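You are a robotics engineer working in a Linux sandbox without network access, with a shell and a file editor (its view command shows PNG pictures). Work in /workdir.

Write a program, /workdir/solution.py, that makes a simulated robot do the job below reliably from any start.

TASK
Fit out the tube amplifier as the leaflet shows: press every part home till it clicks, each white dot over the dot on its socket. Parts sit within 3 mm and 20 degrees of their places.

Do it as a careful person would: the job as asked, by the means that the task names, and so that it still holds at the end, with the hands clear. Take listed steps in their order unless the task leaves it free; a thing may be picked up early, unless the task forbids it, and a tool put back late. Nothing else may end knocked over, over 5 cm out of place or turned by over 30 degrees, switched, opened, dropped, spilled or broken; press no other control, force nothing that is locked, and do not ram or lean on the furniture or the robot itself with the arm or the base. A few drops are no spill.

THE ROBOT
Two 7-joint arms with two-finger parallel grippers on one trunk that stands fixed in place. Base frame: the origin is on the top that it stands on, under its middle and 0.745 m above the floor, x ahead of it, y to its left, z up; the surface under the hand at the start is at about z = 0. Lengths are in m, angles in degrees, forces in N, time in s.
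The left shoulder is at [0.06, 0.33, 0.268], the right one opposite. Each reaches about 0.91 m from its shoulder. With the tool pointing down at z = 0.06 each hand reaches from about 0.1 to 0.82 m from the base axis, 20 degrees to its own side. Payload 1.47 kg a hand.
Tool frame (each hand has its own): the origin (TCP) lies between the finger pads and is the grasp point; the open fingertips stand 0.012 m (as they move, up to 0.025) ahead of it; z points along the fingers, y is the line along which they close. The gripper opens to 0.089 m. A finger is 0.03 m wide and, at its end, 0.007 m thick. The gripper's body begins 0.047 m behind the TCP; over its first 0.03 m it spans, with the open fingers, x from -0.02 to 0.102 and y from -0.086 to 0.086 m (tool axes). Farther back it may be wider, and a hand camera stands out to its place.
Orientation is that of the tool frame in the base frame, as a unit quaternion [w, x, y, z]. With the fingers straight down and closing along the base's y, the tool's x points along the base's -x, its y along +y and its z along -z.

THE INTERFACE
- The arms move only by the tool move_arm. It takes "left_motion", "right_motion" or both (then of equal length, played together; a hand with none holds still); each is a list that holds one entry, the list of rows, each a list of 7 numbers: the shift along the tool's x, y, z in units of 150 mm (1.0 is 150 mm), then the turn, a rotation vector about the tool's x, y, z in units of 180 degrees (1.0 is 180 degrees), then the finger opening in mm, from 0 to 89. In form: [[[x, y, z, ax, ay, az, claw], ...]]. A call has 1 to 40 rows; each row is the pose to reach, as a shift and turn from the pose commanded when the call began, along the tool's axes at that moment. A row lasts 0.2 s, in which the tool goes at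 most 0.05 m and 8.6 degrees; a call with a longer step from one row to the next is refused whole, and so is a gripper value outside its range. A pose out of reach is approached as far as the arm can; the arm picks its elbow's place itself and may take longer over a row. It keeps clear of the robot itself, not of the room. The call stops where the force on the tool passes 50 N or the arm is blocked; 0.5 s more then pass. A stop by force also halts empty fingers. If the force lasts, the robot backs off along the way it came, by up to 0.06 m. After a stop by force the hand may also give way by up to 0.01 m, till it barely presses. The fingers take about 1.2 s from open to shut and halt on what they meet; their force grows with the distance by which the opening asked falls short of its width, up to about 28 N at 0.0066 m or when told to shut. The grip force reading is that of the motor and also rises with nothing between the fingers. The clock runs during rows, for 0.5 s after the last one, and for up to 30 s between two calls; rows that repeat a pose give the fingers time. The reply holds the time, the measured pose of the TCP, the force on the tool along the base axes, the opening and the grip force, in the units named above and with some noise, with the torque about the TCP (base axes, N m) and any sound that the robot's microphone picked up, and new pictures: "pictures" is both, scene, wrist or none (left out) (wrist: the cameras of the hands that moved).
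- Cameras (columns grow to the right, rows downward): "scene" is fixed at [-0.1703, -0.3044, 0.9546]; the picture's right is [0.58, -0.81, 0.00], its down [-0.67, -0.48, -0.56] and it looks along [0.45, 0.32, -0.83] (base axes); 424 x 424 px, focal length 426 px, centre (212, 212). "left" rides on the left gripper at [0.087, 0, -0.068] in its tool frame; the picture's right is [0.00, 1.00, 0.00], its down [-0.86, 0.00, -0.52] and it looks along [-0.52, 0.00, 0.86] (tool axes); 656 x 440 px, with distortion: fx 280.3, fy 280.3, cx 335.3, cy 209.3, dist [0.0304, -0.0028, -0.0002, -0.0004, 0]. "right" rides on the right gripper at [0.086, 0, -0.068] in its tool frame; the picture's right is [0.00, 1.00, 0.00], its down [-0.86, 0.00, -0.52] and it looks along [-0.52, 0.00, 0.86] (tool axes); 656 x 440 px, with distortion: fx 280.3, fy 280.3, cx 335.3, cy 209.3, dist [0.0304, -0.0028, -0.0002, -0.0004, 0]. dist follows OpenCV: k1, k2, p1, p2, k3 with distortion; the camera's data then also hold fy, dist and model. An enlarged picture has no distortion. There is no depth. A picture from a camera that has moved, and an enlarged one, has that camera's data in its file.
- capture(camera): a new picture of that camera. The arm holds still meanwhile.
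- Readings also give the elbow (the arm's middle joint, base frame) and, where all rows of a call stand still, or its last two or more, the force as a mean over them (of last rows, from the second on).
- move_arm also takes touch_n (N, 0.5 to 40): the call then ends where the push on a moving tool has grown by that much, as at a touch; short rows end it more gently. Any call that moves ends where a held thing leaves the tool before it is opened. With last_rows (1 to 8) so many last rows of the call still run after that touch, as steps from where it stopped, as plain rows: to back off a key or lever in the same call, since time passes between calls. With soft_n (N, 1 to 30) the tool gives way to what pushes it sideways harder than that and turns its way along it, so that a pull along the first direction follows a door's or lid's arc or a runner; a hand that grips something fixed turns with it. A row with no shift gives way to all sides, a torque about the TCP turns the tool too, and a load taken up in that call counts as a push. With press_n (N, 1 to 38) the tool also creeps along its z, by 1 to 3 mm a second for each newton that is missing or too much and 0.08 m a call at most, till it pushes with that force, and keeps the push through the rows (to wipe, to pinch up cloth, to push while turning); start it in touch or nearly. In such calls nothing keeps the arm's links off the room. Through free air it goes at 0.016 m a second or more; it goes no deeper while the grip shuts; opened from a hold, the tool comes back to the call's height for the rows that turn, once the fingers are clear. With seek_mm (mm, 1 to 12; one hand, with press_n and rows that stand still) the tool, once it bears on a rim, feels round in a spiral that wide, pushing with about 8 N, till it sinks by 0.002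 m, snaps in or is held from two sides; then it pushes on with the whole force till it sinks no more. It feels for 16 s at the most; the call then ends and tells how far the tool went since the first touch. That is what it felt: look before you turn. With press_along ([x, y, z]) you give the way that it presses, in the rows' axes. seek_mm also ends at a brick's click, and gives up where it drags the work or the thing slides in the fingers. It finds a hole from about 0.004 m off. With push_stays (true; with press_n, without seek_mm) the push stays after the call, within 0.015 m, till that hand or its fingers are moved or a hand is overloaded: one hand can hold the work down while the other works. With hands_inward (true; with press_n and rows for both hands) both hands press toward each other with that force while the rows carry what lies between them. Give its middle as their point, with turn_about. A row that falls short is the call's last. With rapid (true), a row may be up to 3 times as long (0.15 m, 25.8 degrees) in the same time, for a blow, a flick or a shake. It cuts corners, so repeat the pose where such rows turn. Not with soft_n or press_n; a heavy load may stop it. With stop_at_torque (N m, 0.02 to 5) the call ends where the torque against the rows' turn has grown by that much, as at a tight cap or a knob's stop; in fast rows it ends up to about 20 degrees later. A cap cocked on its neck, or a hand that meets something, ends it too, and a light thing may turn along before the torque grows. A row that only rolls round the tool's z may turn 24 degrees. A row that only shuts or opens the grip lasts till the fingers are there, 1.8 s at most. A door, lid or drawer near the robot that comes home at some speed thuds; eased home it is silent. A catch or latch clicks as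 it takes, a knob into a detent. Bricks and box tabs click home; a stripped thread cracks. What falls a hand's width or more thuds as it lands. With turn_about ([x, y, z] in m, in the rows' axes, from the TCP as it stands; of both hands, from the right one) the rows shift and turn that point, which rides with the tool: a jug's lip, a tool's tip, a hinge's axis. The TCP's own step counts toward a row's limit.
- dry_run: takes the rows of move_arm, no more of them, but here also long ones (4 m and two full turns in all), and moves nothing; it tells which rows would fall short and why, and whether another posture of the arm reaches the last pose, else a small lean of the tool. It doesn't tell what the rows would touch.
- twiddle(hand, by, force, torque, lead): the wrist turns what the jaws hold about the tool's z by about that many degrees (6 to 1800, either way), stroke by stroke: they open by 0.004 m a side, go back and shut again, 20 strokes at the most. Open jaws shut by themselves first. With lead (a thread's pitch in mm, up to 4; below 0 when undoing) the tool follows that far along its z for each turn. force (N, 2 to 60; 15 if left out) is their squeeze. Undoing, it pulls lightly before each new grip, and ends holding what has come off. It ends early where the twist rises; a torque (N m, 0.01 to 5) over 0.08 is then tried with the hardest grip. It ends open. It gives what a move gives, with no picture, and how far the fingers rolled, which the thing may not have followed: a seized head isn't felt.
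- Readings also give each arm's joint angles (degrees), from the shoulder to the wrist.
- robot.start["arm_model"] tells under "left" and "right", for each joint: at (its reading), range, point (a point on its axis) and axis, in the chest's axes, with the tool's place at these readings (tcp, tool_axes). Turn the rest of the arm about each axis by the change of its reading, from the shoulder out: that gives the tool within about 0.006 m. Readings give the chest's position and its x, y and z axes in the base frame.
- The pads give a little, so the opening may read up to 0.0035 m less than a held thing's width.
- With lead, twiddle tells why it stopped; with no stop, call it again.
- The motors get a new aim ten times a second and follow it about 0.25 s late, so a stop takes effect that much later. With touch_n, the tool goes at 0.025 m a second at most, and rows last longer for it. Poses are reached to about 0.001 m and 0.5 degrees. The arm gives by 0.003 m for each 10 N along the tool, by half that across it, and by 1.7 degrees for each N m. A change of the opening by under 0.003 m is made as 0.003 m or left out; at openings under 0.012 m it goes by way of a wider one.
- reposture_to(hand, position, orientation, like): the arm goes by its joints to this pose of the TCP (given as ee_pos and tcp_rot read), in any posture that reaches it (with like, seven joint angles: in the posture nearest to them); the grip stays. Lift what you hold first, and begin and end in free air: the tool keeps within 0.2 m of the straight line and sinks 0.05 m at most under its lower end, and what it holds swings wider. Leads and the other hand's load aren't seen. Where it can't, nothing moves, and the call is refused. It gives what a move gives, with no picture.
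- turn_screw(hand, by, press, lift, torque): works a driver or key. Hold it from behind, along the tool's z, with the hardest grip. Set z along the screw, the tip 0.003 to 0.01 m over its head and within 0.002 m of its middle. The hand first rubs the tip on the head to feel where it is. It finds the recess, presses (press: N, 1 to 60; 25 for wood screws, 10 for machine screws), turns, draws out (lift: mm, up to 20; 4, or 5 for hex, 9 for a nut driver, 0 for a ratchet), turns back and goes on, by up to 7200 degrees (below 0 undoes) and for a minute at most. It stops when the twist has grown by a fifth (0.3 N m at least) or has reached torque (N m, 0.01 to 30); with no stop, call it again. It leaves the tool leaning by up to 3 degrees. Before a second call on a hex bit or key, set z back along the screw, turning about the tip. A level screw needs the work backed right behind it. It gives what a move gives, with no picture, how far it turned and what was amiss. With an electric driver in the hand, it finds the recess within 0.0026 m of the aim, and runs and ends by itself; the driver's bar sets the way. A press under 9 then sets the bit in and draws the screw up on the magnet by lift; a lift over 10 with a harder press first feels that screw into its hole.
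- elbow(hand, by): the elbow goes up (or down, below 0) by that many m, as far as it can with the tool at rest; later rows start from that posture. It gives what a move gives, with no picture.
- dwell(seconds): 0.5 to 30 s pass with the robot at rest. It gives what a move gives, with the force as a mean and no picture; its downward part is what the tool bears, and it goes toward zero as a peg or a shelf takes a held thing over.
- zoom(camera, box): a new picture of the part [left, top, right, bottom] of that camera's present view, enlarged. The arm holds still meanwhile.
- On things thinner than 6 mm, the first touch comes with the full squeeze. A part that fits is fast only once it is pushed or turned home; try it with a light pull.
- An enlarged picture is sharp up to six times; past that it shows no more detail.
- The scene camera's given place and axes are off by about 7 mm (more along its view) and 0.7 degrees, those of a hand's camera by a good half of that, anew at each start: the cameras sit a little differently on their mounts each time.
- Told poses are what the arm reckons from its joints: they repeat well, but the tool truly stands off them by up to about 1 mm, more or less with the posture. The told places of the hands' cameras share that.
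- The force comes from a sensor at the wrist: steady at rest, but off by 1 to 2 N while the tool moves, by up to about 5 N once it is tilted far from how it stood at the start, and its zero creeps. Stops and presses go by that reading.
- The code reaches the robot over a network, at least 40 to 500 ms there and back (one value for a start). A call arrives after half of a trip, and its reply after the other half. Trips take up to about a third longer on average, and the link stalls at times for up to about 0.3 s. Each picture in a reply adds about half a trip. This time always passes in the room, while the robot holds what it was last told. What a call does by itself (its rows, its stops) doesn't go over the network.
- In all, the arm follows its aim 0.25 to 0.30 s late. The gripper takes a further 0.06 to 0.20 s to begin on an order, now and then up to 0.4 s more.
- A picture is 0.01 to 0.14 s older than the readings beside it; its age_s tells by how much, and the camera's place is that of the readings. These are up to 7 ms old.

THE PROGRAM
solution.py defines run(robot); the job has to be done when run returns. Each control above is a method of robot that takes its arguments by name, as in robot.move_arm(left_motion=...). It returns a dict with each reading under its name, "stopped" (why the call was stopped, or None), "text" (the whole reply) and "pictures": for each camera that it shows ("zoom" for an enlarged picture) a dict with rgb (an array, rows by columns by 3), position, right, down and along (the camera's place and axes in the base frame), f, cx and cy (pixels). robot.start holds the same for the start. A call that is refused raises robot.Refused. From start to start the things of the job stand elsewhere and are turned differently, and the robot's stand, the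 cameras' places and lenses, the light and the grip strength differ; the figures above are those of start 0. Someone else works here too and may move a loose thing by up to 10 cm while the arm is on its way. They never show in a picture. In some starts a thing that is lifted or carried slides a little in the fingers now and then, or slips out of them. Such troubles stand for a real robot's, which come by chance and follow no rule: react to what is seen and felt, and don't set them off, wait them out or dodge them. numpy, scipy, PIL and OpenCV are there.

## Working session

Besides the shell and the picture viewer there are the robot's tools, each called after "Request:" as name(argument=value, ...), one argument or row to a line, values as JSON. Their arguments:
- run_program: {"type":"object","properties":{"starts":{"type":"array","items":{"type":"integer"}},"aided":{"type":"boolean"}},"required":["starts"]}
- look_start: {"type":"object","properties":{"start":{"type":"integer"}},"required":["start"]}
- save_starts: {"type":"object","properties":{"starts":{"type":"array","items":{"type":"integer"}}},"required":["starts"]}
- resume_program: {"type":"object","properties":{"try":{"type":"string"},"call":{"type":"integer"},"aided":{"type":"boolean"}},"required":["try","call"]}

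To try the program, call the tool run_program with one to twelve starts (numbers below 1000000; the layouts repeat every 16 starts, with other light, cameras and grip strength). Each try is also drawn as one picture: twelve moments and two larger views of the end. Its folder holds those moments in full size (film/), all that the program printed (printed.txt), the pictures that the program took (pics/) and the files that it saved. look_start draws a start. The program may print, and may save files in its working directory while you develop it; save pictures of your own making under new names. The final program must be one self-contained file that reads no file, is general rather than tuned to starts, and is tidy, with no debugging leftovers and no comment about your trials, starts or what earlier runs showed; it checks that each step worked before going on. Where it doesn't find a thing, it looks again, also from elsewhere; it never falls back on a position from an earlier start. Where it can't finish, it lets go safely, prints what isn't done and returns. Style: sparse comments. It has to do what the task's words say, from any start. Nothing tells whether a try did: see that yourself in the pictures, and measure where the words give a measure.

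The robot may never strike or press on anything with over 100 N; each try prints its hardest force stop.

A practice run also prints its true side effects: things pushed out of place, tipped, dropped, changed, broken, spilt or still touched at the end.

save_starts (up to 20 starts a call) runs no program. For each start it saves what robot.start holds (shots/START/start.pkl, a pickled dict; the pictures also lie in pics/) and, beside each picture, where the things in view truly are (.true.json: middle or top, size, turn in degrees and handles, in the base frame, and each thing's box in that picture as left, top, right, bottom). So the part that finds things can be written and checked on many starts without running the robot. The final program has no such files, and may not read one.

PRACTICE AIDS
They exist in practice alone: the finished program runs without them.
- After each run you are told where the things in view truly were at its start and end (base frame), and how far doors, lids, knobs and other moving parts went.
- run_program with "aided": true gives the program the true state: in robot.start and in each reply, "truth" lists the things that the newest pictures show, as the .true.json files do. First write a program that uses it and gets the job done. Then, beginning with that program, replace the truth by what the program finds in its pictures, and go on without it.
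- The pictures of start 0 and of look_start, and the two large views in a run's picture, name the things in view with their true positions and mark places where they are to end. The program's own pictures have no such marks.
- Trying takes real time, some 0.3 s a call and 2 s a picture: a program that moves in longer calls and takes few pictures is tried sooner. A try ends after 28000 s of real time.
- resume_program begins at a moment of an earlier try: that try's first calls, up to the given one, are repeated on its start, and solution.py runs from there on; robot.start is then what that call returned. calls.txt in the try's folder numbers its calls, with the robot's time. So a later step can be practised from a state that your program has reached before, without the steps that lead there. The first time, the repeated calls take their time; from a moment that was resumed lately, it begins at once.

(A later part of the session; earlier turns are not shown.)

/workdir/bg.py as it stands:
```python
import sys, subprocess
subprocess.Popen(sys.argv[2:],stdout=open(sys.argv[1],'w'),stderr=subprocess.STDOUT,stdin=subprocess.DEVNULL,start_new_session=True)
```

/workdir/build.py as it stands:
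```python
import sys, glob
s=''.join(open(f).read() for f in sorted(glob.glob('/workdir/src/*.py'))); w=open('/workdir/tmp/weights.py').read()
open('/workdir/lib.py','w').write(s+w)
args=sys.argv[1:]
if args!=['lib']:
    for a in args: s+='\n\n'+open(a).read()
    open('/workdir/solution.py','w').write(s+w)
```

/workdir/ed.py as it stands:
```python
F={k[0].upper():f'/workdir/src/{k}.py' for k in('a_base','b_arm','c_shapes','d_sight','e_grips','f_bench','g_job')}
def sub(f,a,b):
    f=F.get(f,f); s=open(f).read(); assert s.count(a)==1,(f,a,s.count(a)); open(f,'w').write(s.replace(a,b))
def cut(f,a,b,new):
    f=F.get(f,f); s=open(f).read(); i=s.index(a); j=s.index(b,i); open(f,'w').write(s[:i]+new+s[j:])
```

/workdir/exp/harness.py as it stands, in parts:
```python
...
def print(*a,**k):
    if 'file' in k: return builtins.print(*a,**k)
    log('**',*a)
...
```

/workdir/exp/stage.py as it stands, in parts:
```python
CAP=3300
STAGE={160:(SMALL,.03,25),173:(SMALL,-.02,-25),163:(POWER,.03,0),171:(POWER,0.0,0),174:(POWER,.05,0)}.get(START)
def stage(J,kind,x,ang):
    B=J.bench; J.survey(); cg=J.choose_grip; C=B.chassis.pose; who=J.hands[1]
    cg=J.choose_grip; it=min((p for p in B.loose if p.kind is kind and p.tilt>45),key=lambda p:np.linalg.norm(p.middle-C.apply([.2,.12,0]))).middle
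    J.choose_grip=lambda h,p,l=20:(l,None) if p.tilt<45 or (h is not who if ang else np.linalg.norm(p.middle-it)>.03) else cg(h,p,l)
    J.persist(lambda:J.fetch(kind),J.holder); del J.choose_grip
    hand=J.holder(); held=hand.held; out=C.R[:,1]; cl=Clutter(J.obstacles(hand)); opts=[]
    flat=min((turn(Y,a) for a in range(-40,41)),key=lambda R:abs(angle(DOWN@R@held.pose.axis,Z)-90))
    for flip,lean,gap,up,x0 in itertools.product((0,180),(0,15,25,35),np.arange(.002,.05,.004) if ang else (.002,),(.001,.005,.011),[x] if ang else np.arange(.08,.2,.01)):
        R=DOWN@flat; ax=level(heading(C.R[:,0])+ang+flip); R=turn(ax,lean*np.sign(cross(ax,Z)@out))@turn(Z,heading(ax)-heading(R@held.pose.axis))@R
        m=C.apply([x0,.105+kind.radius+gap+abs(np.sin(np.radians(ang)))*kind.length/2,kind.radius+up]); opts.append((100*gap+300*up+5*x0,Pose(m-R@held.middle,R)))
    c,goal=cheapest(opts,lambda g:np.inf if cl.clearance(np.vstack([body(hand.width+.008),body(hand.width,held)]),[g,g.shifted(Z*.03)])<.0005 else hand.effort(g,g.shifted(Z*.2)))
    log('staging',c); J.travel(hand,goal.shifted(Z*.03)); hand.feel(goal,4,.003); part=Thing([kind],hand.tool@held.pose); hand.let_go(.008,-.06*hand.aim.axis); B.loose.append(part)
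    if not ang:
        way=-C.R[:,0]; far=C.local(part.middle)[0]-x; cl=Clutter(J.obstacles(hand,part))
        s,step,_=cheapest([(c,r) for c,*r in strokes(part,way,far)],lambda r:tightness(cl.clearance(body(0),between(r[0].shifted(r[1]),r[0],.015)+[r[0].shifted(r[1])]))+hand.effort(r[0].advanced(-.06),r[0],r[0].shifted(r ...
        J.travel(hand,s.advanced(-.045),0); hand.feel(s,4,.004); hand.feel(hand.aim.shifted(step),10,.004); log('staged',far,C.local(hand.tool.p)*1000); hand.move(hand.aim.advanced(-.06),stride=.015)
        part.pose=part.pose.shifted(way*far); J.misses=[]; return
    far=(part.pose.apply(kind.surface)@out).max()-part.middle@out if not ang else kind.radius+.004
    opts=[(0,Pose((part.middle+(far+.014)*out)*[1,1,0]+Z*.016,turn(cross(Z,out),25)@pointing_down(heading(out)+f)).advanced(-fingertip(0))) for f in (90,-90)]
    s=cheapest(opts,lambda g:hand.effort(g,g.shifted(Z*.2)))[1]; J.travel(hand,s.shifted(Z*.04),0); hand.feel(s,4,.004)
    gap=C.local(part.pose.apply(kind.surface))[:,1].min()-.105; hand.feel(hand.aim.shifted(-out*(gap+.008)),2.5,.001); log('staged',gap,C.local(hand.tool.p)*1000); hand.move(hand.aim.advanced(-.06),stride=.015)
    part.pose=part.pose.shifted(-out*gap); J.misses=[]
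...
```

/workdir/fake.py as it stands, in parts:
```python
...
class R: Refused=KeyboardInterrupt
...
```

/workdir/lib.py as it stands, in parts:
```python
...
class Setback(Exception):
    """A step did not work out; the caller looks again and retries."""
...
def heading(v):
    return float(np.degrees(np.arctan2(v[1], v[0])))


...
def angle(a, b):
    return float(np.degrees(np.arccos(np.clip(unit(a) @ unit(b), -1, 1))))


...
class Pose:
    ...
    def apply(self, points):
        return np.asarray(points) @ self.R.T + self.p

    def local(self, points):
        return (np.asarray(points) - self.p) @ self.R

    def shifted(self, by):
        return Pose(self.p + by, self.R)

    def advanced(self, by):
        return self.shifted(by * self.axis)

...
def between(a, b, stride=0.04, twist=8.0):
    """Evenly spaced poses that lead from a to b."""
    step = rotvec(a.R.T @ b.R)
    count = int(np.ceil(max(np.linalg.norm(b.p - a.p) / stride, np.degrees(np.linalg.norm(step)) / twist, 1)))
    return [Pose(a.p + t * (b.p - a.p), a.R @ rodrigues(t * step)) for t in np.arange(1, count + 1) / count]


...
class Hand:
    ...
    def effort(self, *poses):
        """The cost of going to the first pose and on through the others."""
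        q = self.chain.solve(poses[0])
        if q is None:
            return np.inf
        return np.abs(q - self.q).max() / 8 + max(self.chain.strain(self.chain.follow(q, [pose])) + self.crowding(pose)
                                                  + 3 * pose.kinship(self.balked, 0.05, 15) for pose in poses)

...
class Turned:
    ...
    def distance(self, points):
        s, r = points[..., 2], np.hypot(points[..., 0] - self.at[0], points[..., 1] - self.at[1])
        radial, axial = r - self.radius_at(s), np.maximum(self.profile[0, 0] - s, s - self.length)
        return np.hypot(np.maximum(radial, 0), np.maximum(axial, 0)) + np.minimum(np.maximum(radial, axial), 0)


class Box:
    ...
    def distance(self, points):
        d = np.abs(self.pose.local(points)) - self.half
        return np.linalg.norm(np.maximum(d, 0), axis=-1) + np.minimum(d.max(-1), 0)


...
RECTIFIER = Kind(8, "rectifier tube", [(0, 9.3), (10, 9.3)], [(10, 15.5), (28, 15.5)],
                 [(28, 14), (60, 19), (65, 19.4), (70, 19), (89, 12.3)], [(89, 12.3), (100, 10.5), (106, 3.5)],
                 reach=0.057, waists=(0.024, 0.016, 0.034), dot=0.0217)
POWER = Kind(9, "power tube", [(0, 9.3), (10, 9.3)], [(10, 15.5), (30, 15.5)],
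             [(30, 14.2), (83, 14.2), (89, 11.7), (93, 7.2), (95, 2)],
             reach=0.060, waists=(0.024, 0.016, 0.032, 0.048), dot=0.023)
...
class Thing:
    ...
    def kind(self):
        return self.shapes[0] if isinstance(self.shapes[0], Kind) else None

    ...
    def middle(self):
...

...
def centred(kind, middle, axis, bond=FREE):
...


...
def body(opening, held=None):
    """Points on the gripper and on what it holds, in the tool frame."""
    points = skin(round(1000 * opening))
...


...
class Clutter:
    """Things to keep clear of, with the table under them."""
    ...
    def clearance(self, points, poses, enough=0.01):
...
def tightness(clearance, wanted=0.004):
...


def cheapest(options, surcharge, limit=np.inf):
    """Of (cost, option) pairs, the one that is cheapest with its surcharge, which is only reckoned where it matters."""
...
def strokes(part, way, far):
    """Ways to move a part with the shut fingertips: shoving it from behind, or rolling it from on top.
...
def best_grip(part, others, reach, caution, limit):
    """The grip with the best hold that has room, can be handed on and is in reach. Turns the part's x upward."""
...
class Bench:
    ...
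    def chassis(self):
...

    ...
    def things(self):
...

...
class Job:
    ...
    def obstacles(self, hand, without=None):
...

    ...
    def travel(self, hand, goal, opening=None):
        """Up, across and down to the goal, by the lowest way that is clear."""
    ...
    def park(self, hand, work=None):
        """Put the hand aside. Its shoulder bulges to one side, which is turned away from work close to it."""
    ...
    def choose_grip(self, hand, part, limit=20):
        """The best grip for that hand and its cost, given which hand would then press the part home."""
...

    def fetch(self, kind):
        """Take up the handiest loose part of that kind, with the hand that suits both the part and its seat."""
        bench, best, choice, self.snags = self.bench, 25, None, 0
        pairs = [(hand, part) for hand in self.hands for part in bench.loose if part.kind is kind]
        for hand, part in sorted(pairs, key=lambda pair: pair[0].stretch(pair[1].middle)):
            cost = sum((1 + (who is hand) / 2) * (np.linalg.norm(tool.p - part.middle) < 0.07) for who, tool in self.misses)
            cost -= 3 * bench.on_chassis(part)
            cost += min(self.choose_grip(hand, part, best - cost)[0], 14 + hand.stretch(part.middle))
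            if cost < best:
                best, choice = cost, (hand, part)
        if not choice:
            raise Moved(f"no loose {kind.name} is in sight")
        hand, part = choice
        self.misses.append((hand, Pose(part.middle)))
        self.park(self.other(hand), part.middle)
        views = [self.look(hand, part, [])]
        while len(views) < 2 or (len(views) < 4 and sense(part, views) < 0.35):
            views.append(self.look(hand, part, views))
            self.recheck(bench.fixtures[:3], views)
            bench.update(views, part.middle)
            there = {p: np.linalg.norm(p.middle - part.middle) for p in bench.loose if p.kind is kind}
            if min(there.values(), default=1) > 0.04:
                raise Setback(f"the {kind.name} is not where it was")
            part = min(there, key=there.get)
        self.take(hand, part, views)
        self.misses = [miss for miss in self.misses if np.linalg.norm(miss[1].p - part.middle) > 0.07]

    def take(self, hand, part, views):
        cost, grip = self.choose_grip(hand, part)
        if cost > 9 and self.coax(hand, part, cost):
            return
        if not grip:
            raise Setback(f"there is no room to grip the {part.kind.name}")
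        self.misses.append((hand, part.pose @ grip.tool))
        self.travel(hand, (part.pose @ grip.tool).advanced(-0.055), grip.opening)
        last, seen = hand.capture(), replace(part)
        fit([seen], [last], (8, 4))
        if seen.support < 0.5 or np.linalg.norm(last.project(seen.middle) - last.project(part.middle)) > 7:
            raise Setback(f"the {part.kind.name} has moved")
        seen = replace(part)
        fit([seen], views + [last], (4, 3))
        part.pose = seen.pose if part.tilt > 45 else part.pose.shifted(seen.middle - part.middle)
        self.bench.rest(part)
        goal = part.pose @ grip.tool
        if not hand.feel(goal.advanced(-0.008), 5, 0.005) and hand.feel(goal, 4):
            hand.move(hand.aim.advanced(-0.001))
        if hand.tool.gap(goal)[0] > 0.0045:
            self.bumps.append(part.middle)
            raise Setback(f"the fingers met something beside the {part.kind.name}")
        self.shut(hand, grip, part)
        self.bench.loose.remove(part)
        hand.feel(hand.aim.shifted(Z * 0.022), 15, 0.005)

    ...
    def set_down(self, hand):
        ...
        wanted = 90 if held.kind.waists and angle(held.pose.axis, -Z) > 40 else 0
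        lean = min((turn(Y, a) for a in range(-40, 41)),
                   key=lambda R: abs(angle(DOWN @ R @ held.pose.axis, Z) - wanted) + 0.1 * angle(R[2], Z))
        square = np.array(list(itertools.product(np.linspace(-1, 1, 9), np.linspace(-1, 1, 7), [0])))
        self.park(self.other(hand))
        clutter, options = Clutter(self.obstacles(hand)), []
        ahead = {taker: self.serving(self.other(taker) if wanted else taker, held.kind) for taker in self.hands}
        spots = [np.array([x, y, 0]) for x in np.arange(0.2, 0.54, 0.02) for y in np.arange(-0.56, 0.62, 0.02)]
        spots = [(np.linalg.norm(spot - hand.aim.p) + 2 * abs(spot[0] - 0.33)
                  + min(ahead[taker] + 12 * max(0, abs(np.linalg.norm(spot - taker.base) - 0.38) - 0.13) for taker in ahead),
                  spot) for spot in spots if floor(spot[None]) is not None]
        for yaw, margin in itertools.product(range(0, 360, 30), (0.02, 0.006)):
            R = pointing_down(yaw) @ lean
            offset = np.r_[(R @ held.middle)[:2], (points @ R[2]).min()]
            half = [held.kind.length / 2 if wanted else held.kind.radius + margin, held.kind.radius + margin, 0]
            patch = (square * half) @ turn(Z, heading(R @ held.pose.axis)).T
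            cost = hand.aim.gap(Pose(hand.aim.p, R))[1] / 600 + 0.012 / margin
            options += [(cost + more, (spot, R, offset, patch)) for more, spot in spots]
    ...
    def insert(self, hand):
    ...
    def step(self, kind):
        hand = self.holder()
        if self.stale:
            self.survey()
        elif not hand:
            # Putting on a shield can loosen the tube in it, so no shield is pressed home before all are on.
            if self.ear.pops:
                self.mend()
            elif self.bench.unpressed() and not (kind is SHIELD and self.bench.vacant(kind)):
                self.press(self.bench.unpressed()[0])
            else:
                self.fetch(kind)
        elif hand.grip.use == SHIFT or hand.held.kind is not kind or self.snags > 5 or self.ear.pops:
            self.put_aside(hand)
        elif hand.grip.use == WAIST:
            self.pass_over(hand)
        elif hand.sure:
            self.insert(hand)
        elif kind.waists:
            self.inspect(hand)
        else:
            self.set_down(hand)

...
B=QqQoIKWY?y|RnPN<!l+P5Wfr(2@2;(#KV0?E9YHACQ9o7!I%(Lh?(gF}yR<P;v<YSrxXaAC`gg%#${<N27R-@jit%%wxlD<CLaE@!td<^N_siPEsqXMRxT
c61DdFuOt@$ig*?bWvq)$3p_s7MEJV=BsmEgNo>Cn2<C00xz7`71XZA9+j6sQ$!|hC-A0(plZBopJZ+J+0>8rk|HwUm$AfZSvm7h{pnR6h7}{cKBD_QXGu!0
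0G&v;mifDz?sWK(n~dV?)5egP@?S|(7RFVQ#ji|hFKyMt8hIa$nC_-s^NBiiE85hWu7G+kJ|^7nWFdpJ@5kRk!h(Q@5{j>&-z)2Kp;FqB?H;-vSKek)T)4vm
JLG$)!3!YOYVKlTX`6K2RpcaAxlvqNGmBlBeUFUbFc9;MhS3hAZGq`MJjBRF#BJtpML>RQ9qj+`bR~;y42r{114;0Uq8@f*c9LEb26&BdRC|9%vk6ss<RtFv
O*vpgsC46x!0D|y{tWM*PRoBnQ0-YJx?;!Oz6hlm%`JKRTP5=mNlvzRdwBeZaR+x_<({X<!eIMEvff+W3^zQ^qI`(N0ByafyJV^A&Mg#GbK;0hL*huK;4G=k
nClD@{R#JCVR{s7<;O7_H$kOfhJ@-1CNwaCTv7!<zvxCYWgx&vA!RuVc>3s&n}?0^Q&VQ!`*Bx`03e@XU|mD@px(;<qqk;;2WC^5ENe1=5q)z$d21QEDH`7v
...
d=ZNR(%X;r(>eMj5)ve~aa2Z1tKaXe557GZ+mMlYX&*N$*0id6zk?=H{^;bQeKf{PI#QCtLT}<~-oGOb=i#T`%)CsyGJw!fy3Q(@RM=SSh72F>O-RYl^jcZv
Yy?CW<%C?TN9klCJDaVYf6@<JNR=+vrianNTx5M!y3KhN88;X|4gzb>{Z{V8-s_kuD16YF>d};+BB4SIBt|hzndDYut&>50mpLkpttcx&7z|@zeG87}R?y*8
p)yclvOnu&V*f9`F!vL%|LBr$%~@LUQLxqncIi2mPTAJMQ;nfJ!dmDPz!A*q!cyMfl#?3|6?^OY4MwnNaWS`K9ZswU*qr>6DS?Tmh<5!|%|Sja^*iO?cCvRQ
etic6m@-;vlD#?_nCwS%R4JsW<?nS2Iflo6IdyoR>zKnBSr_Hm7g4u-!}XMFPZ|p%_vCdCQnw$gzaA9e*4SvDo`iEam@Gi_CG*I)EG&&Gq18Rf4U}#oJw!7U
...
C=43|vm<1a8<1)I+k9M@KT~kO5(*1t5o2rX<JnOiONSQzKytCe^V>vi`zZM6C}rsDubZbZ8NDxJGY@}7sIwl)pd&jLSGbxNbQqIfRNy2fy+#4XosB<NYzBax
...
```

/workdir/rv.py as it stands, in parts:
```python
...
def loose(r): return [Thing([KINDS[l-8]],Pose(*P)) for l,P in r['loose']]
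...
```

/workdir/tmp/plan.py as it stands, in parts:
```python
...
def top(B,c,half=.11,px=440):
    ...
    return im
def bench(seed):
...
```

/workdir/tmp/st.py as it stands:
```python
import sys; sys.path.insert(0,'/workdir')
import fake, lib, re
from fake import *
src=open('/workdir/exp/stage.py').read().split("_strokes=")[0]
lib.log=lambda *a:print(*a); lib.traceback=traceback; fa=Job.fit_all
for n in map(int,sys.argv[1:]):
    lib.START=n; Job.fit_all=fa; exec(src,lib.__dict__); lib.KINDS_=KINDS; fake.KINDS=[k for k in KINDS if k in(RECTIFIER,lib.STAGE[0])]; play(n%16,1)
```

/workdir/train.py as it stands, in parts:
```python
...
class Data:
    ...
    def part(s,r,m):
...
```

```bash
cd /workdir; export OMP_NUM_THREADS=1; python3 - <<'E'
from ed import *
sub('G','''    def fetch(self, kind):
        """Take up the handiest loose part of that kind, with the hand that suits both the part and its seat."""
        bench, best, choice, self.snags = self.bench, 25, None, 0
        pairs = [(hand, part) for hand in self.hands for part in bench.loose if part.kind is kind]
''','''    def fetch(self, kind, among):
        """Take up the handiest part of that kind, with the hand that suits both the part and its seat."""
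        bench, best, choice, self.snags = self.bench, 25, None, 0
        pairs = [(hand, part) for hand in self.hands for part in among if part.kind is kind]
''')
sub('G','                self.fetch(kind)\n','                self.fetch(kind, self.bench.loose)\n')
sub('G','''        if not grip:
            raise Setback(f"there is no room''','''        if not grip:
            for other in sorted(self.bench.loose, key=lambda other: other.distance(part.middle)):
                if other.kind.label > part.kind.label and other.distance(part.middle) < 0.08:
                    return self.fetch(other.kind, [other])
            raise Setback(f"there is no room''')
sub('G','''        spots = [(np.linalg.norm(spot - hand.aim.p) + 2 * abs(spot[0] - 0.33)
''','''        sooner = np.reshape([part.middle for part in self.bench.loose if part.kind.label < held.kind.label], (-1, 3))
        spots = [(np.linalg.norm(spot - hand.aim.p) + 2 * abs(spot[0] - 0.33)
                  + 2 * np.sum(np.linalg.norm(sooner - spot, axis=1) < 0.15)
''')
f='exp/stage.py'
sub(f,"J.fetch(kind)","J.fetch(kind,B.loose)")
cut(f,"        way=-C.R[:,0]; far=","        J.travel(hand,s.advanced(-.045)","""        way=-C.R[:,0]; J.park(hand); pick=None
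        for far,hand in itertools.product(np.arange(C.local(part.middle)[0]-x,.01,-.015),J.hands):
            cl=Clutter([t for t in B.things() if t is not part])
            pick=cheapest([(c,r) for c,*r in strokes(part,way,far)],lambda r:tightness(cl.clearance(body(0),between(r[0].shifted(r[1]),r[0],.015)+[r[0].shifted(r[1])]))+hand.effort(r[0].advanced(-.06),r[0],r[0].shifted(r[1])),8)[1]
            if pick: break
        s,step,_=pick; J.park(J.other(hand),part.middle)
""")
sub(f,",174:(POWER,.05,0)",",187:(RECTIFIER,.05,0)")
E
python3 build.py lib; python3 bg.py tmp/fk1.log python3 tmp/st.py 171 187; timeout 560 python3 tmp/st.py 163 | cut -c1-700; sleep 20; cat tmp/fk1.log | cut -c1-700
```

```text
staging 4.847383345232771
staged 0.09999999999999995 [ 86.5  133.28  43.55]
3  4 cpu 27 [('cap', [377, 433, 27]), ('sma', [319, -316, 21]), ('shi', [395, -62, 19]), ('sma', [484, -145, 17])] SURVEY | pow lW1.1 | rec lW2.3 pas pas pas >r3.0 | pow lC0.1 >l2.1 | pow lW1.4 pas >r2.0 | pow lW1.2 pas >r2.0 coa | cap rW2.7 set t90 coa **there is no room to grip the power tube coa **there is no room to grip the power tube coa **there is no room to grip the power tube coa **there is no room to grip the power tube coa **there is no room to grip the power tube coa **there is no room to grip the power tube coa **there is no room to grip the power tube coa **there is no room to grip the power tube coa **there is no room to grip the power tube **no loose power tube is in sight SU
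staging 1.3938715611553443
** staging failed Traceback (most recent call last):
  File "<string>", line 32, in fit_all
  File "<string>", line 21, in stage
TypeError: cannot unpack non-iterable NoneType object

11  5 cpu 35 [('cap', [328, 500, 27]), ('cap', [324, 404, 26]), ('sma', [407, -250, 20]), ('shi', [297, -221, 24])] SURVEY | pow lW2.6 | rec lW1.1 pas pas pas >r3.0 | pow lC0.1 >l2.0 | pow rW1.8 pas >l2.0 | pow lW1.6 pas >r2.0 | pow lW4.8@27 pas >r3.0
staging inf
** staging failed Traceback (most recent call last):
  File "<string>", line 32, in fit_all
  File "<string>", line 14, in stage
AttributeError: 'NoneType' object has no attribute 'shifted'

11  1 cpu 3 [('pow', [245, 365, 25]), ('pow', [228, 455, 26]), ('pow', [370, 372, 60]), ('pow', [414, 237, 15])] SURVEY | rec lW1.1 pas pas pas >r3.0
```

```bash
cd /workdir; export OMP_NUM_THREADS=1; cat > tmp/co2.py <<'E'
import sys; sys.path.insert(0,'/workdir'); sys.path.insert(0,'/workdir/tmp')
from plan import *
import plan; plan.shuffle=lambda *a:0
np.set_printoptions(precision=1,suppress=True,linewidth=170)
k,x,kind=3,.03,POWER
J=bench(k); B=J.bench; C=B.chassis.pose; B.loose=[p for p in B.loose if p.kind.label>10]
for s in B.seats[:4]: s.filled=kind is POWER
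part=centred(kind,C.apply([x,.105+kind.radius+.002,kind.radius]),C.R[:,0]); B.loose.append(part); lie=part.pose; way=C.R[:,1]; h=J.hands[1]
for c,s,st,g in strokes(part,way,.01):
    if g>.5: continue
    P=np.vstack([q.apply(body(0)) for q in (s,s.shifted(st))]); d={(i,j):sh.distance(t.pose.local(P)).min() for i,t in enumerate(J.obstacles(h,part)) for j,sh in enumerate(t.shapes)}; m=min(d,key=d.get)
    print(round(angle(s.axis,-Z)),round(heading(s.R[:,0])),m,round(d[m]*1000,1),[round(hh.effort(s.advanced(-.06),s,s.shifted(st)),1) for hh in J.hands])
for far in (0,.004,.008,.012,.016,.022):
    part.pose=lie.shifted(far*way); print(far,[(round(c,1),g and (g.use,round(g.width*1000))) for c,g in (J.choose_grip(hh,part,25) for hh in J.hands)],best_grip(part,[t for t in B.things() if t is not part],lambda g:0,1,25)[0])
cv2.imwrite('/workdir/tmp/o.png',top(B,part.middle,.15))
E
timeout 560 python3 tmp/co2.py
```

```text
0 98 (3, 16) 0.5 [np.float64(0.6), np.float64(0.2)]
10 98 (3, 0) 9.6 [np.float64(0.5), np.float64(0.3)]
20 98 (4, 0) 4.9 [np.float64(0.5), inf]
0 -82 (3, 16) -12.2 [np.float64(0.2), np.float64(0.6)]
10 -82 (3, 16) -3.8 [np.float64(0.1), np.float64(0.7)]
20 -82 (3, 16) 3.4 [np.float64(0.1), inf]
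0 [(25, None), (25, None)] 25
0.004 [(np.float64(11.1), ('shift', 19)), (25, None)] 8.963763512028416
0.008 [(np.float64(10.8), ('shift', 19)), (25, None)] 8.123968459690786
0.012 [(np.float64(11.0), ('shift', 19)), (25, None)] 8.245874803057516
0.016 [(np.float64(10.9), ('shift', 19)), (25, None)] 8.718742027347462
0.022 [(np.float64(10.3), ('shift', 19)), (25, None)] 8.873042796859963
```

```bash
cd /workdir; export OMP_NUM_THREADS=1; python3 - <<'E'
from ed import *
f='exp/stage.py'
sub(f,"B.loose.append(part)\n","B.loose.append(part); part.pose=part.pose.shifted(Z*(kind.radius-part.middle[2]))\n")
sub(f,"171:(POWER,0.0,0),187:(RECTIFIER,.05,0)","179:(POWER,-.01,0)")
E
python3 bg.py tmp/fk1.log python3 tmp/st.py 179; timeout 560 python3 tmp/st.py 163 | cut -c1-700; sleep 5; cat tmp/fk1.log | cut -c1-700
```

```text
staging 4.847383345232771
staged 0.09999999999999995 [ 86.5  131.54  32.5 ]
3  5 cpu 77 [('cap', [377, 433, 27]), ('sma', [319, -316, 21]), ('shi', [395, -62, 19]), ('sma', [484, -145, 17])] SURVEY | pow lW1.1 | rec lW2.3 pas pas pas >r3.0 | pow lC0.1 >l2.1 | pow lW1.4 pas >r2.0 | pow lW1.2 pas >r2.0 coa | cap rW2.7 set t90 coa | pow lS8.0@31 set t90 | pow lW0.8 pas >r3.0
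```

```bash
cd /workdir; export OMP_NUM_THREADS=1; sleep 45; cat tmp/fk1.log | cut -c1-400; python3 build.py exp/harness.py exp/stage.py; cp -r src tmp/src_ctx15b; ps aux | grep -c "st.py"
```

```text
staging 4.847383345232771
staged 0.13999999999999996 [ 46.5  133.42  36.04]
3  5 cpu 101 [('cap', [377, 433, 27]), ('sma', [319, -316, 21]), ('shi', [395, -62, 19]), ('sma', [484, -145, 17])] SURVEY | pow lW1.1 | rec lW2.3 pas pas pas >r3.0 | pow lC0.1 >l2.1 | pow lW1.4 pas >r2.0 | pow lW1.2 pas >r2.0 coa | cap rW2.7 set t90 coa | pow lS7.6@31 set t90 | pow lW0.8 pas >r3.0
1
```

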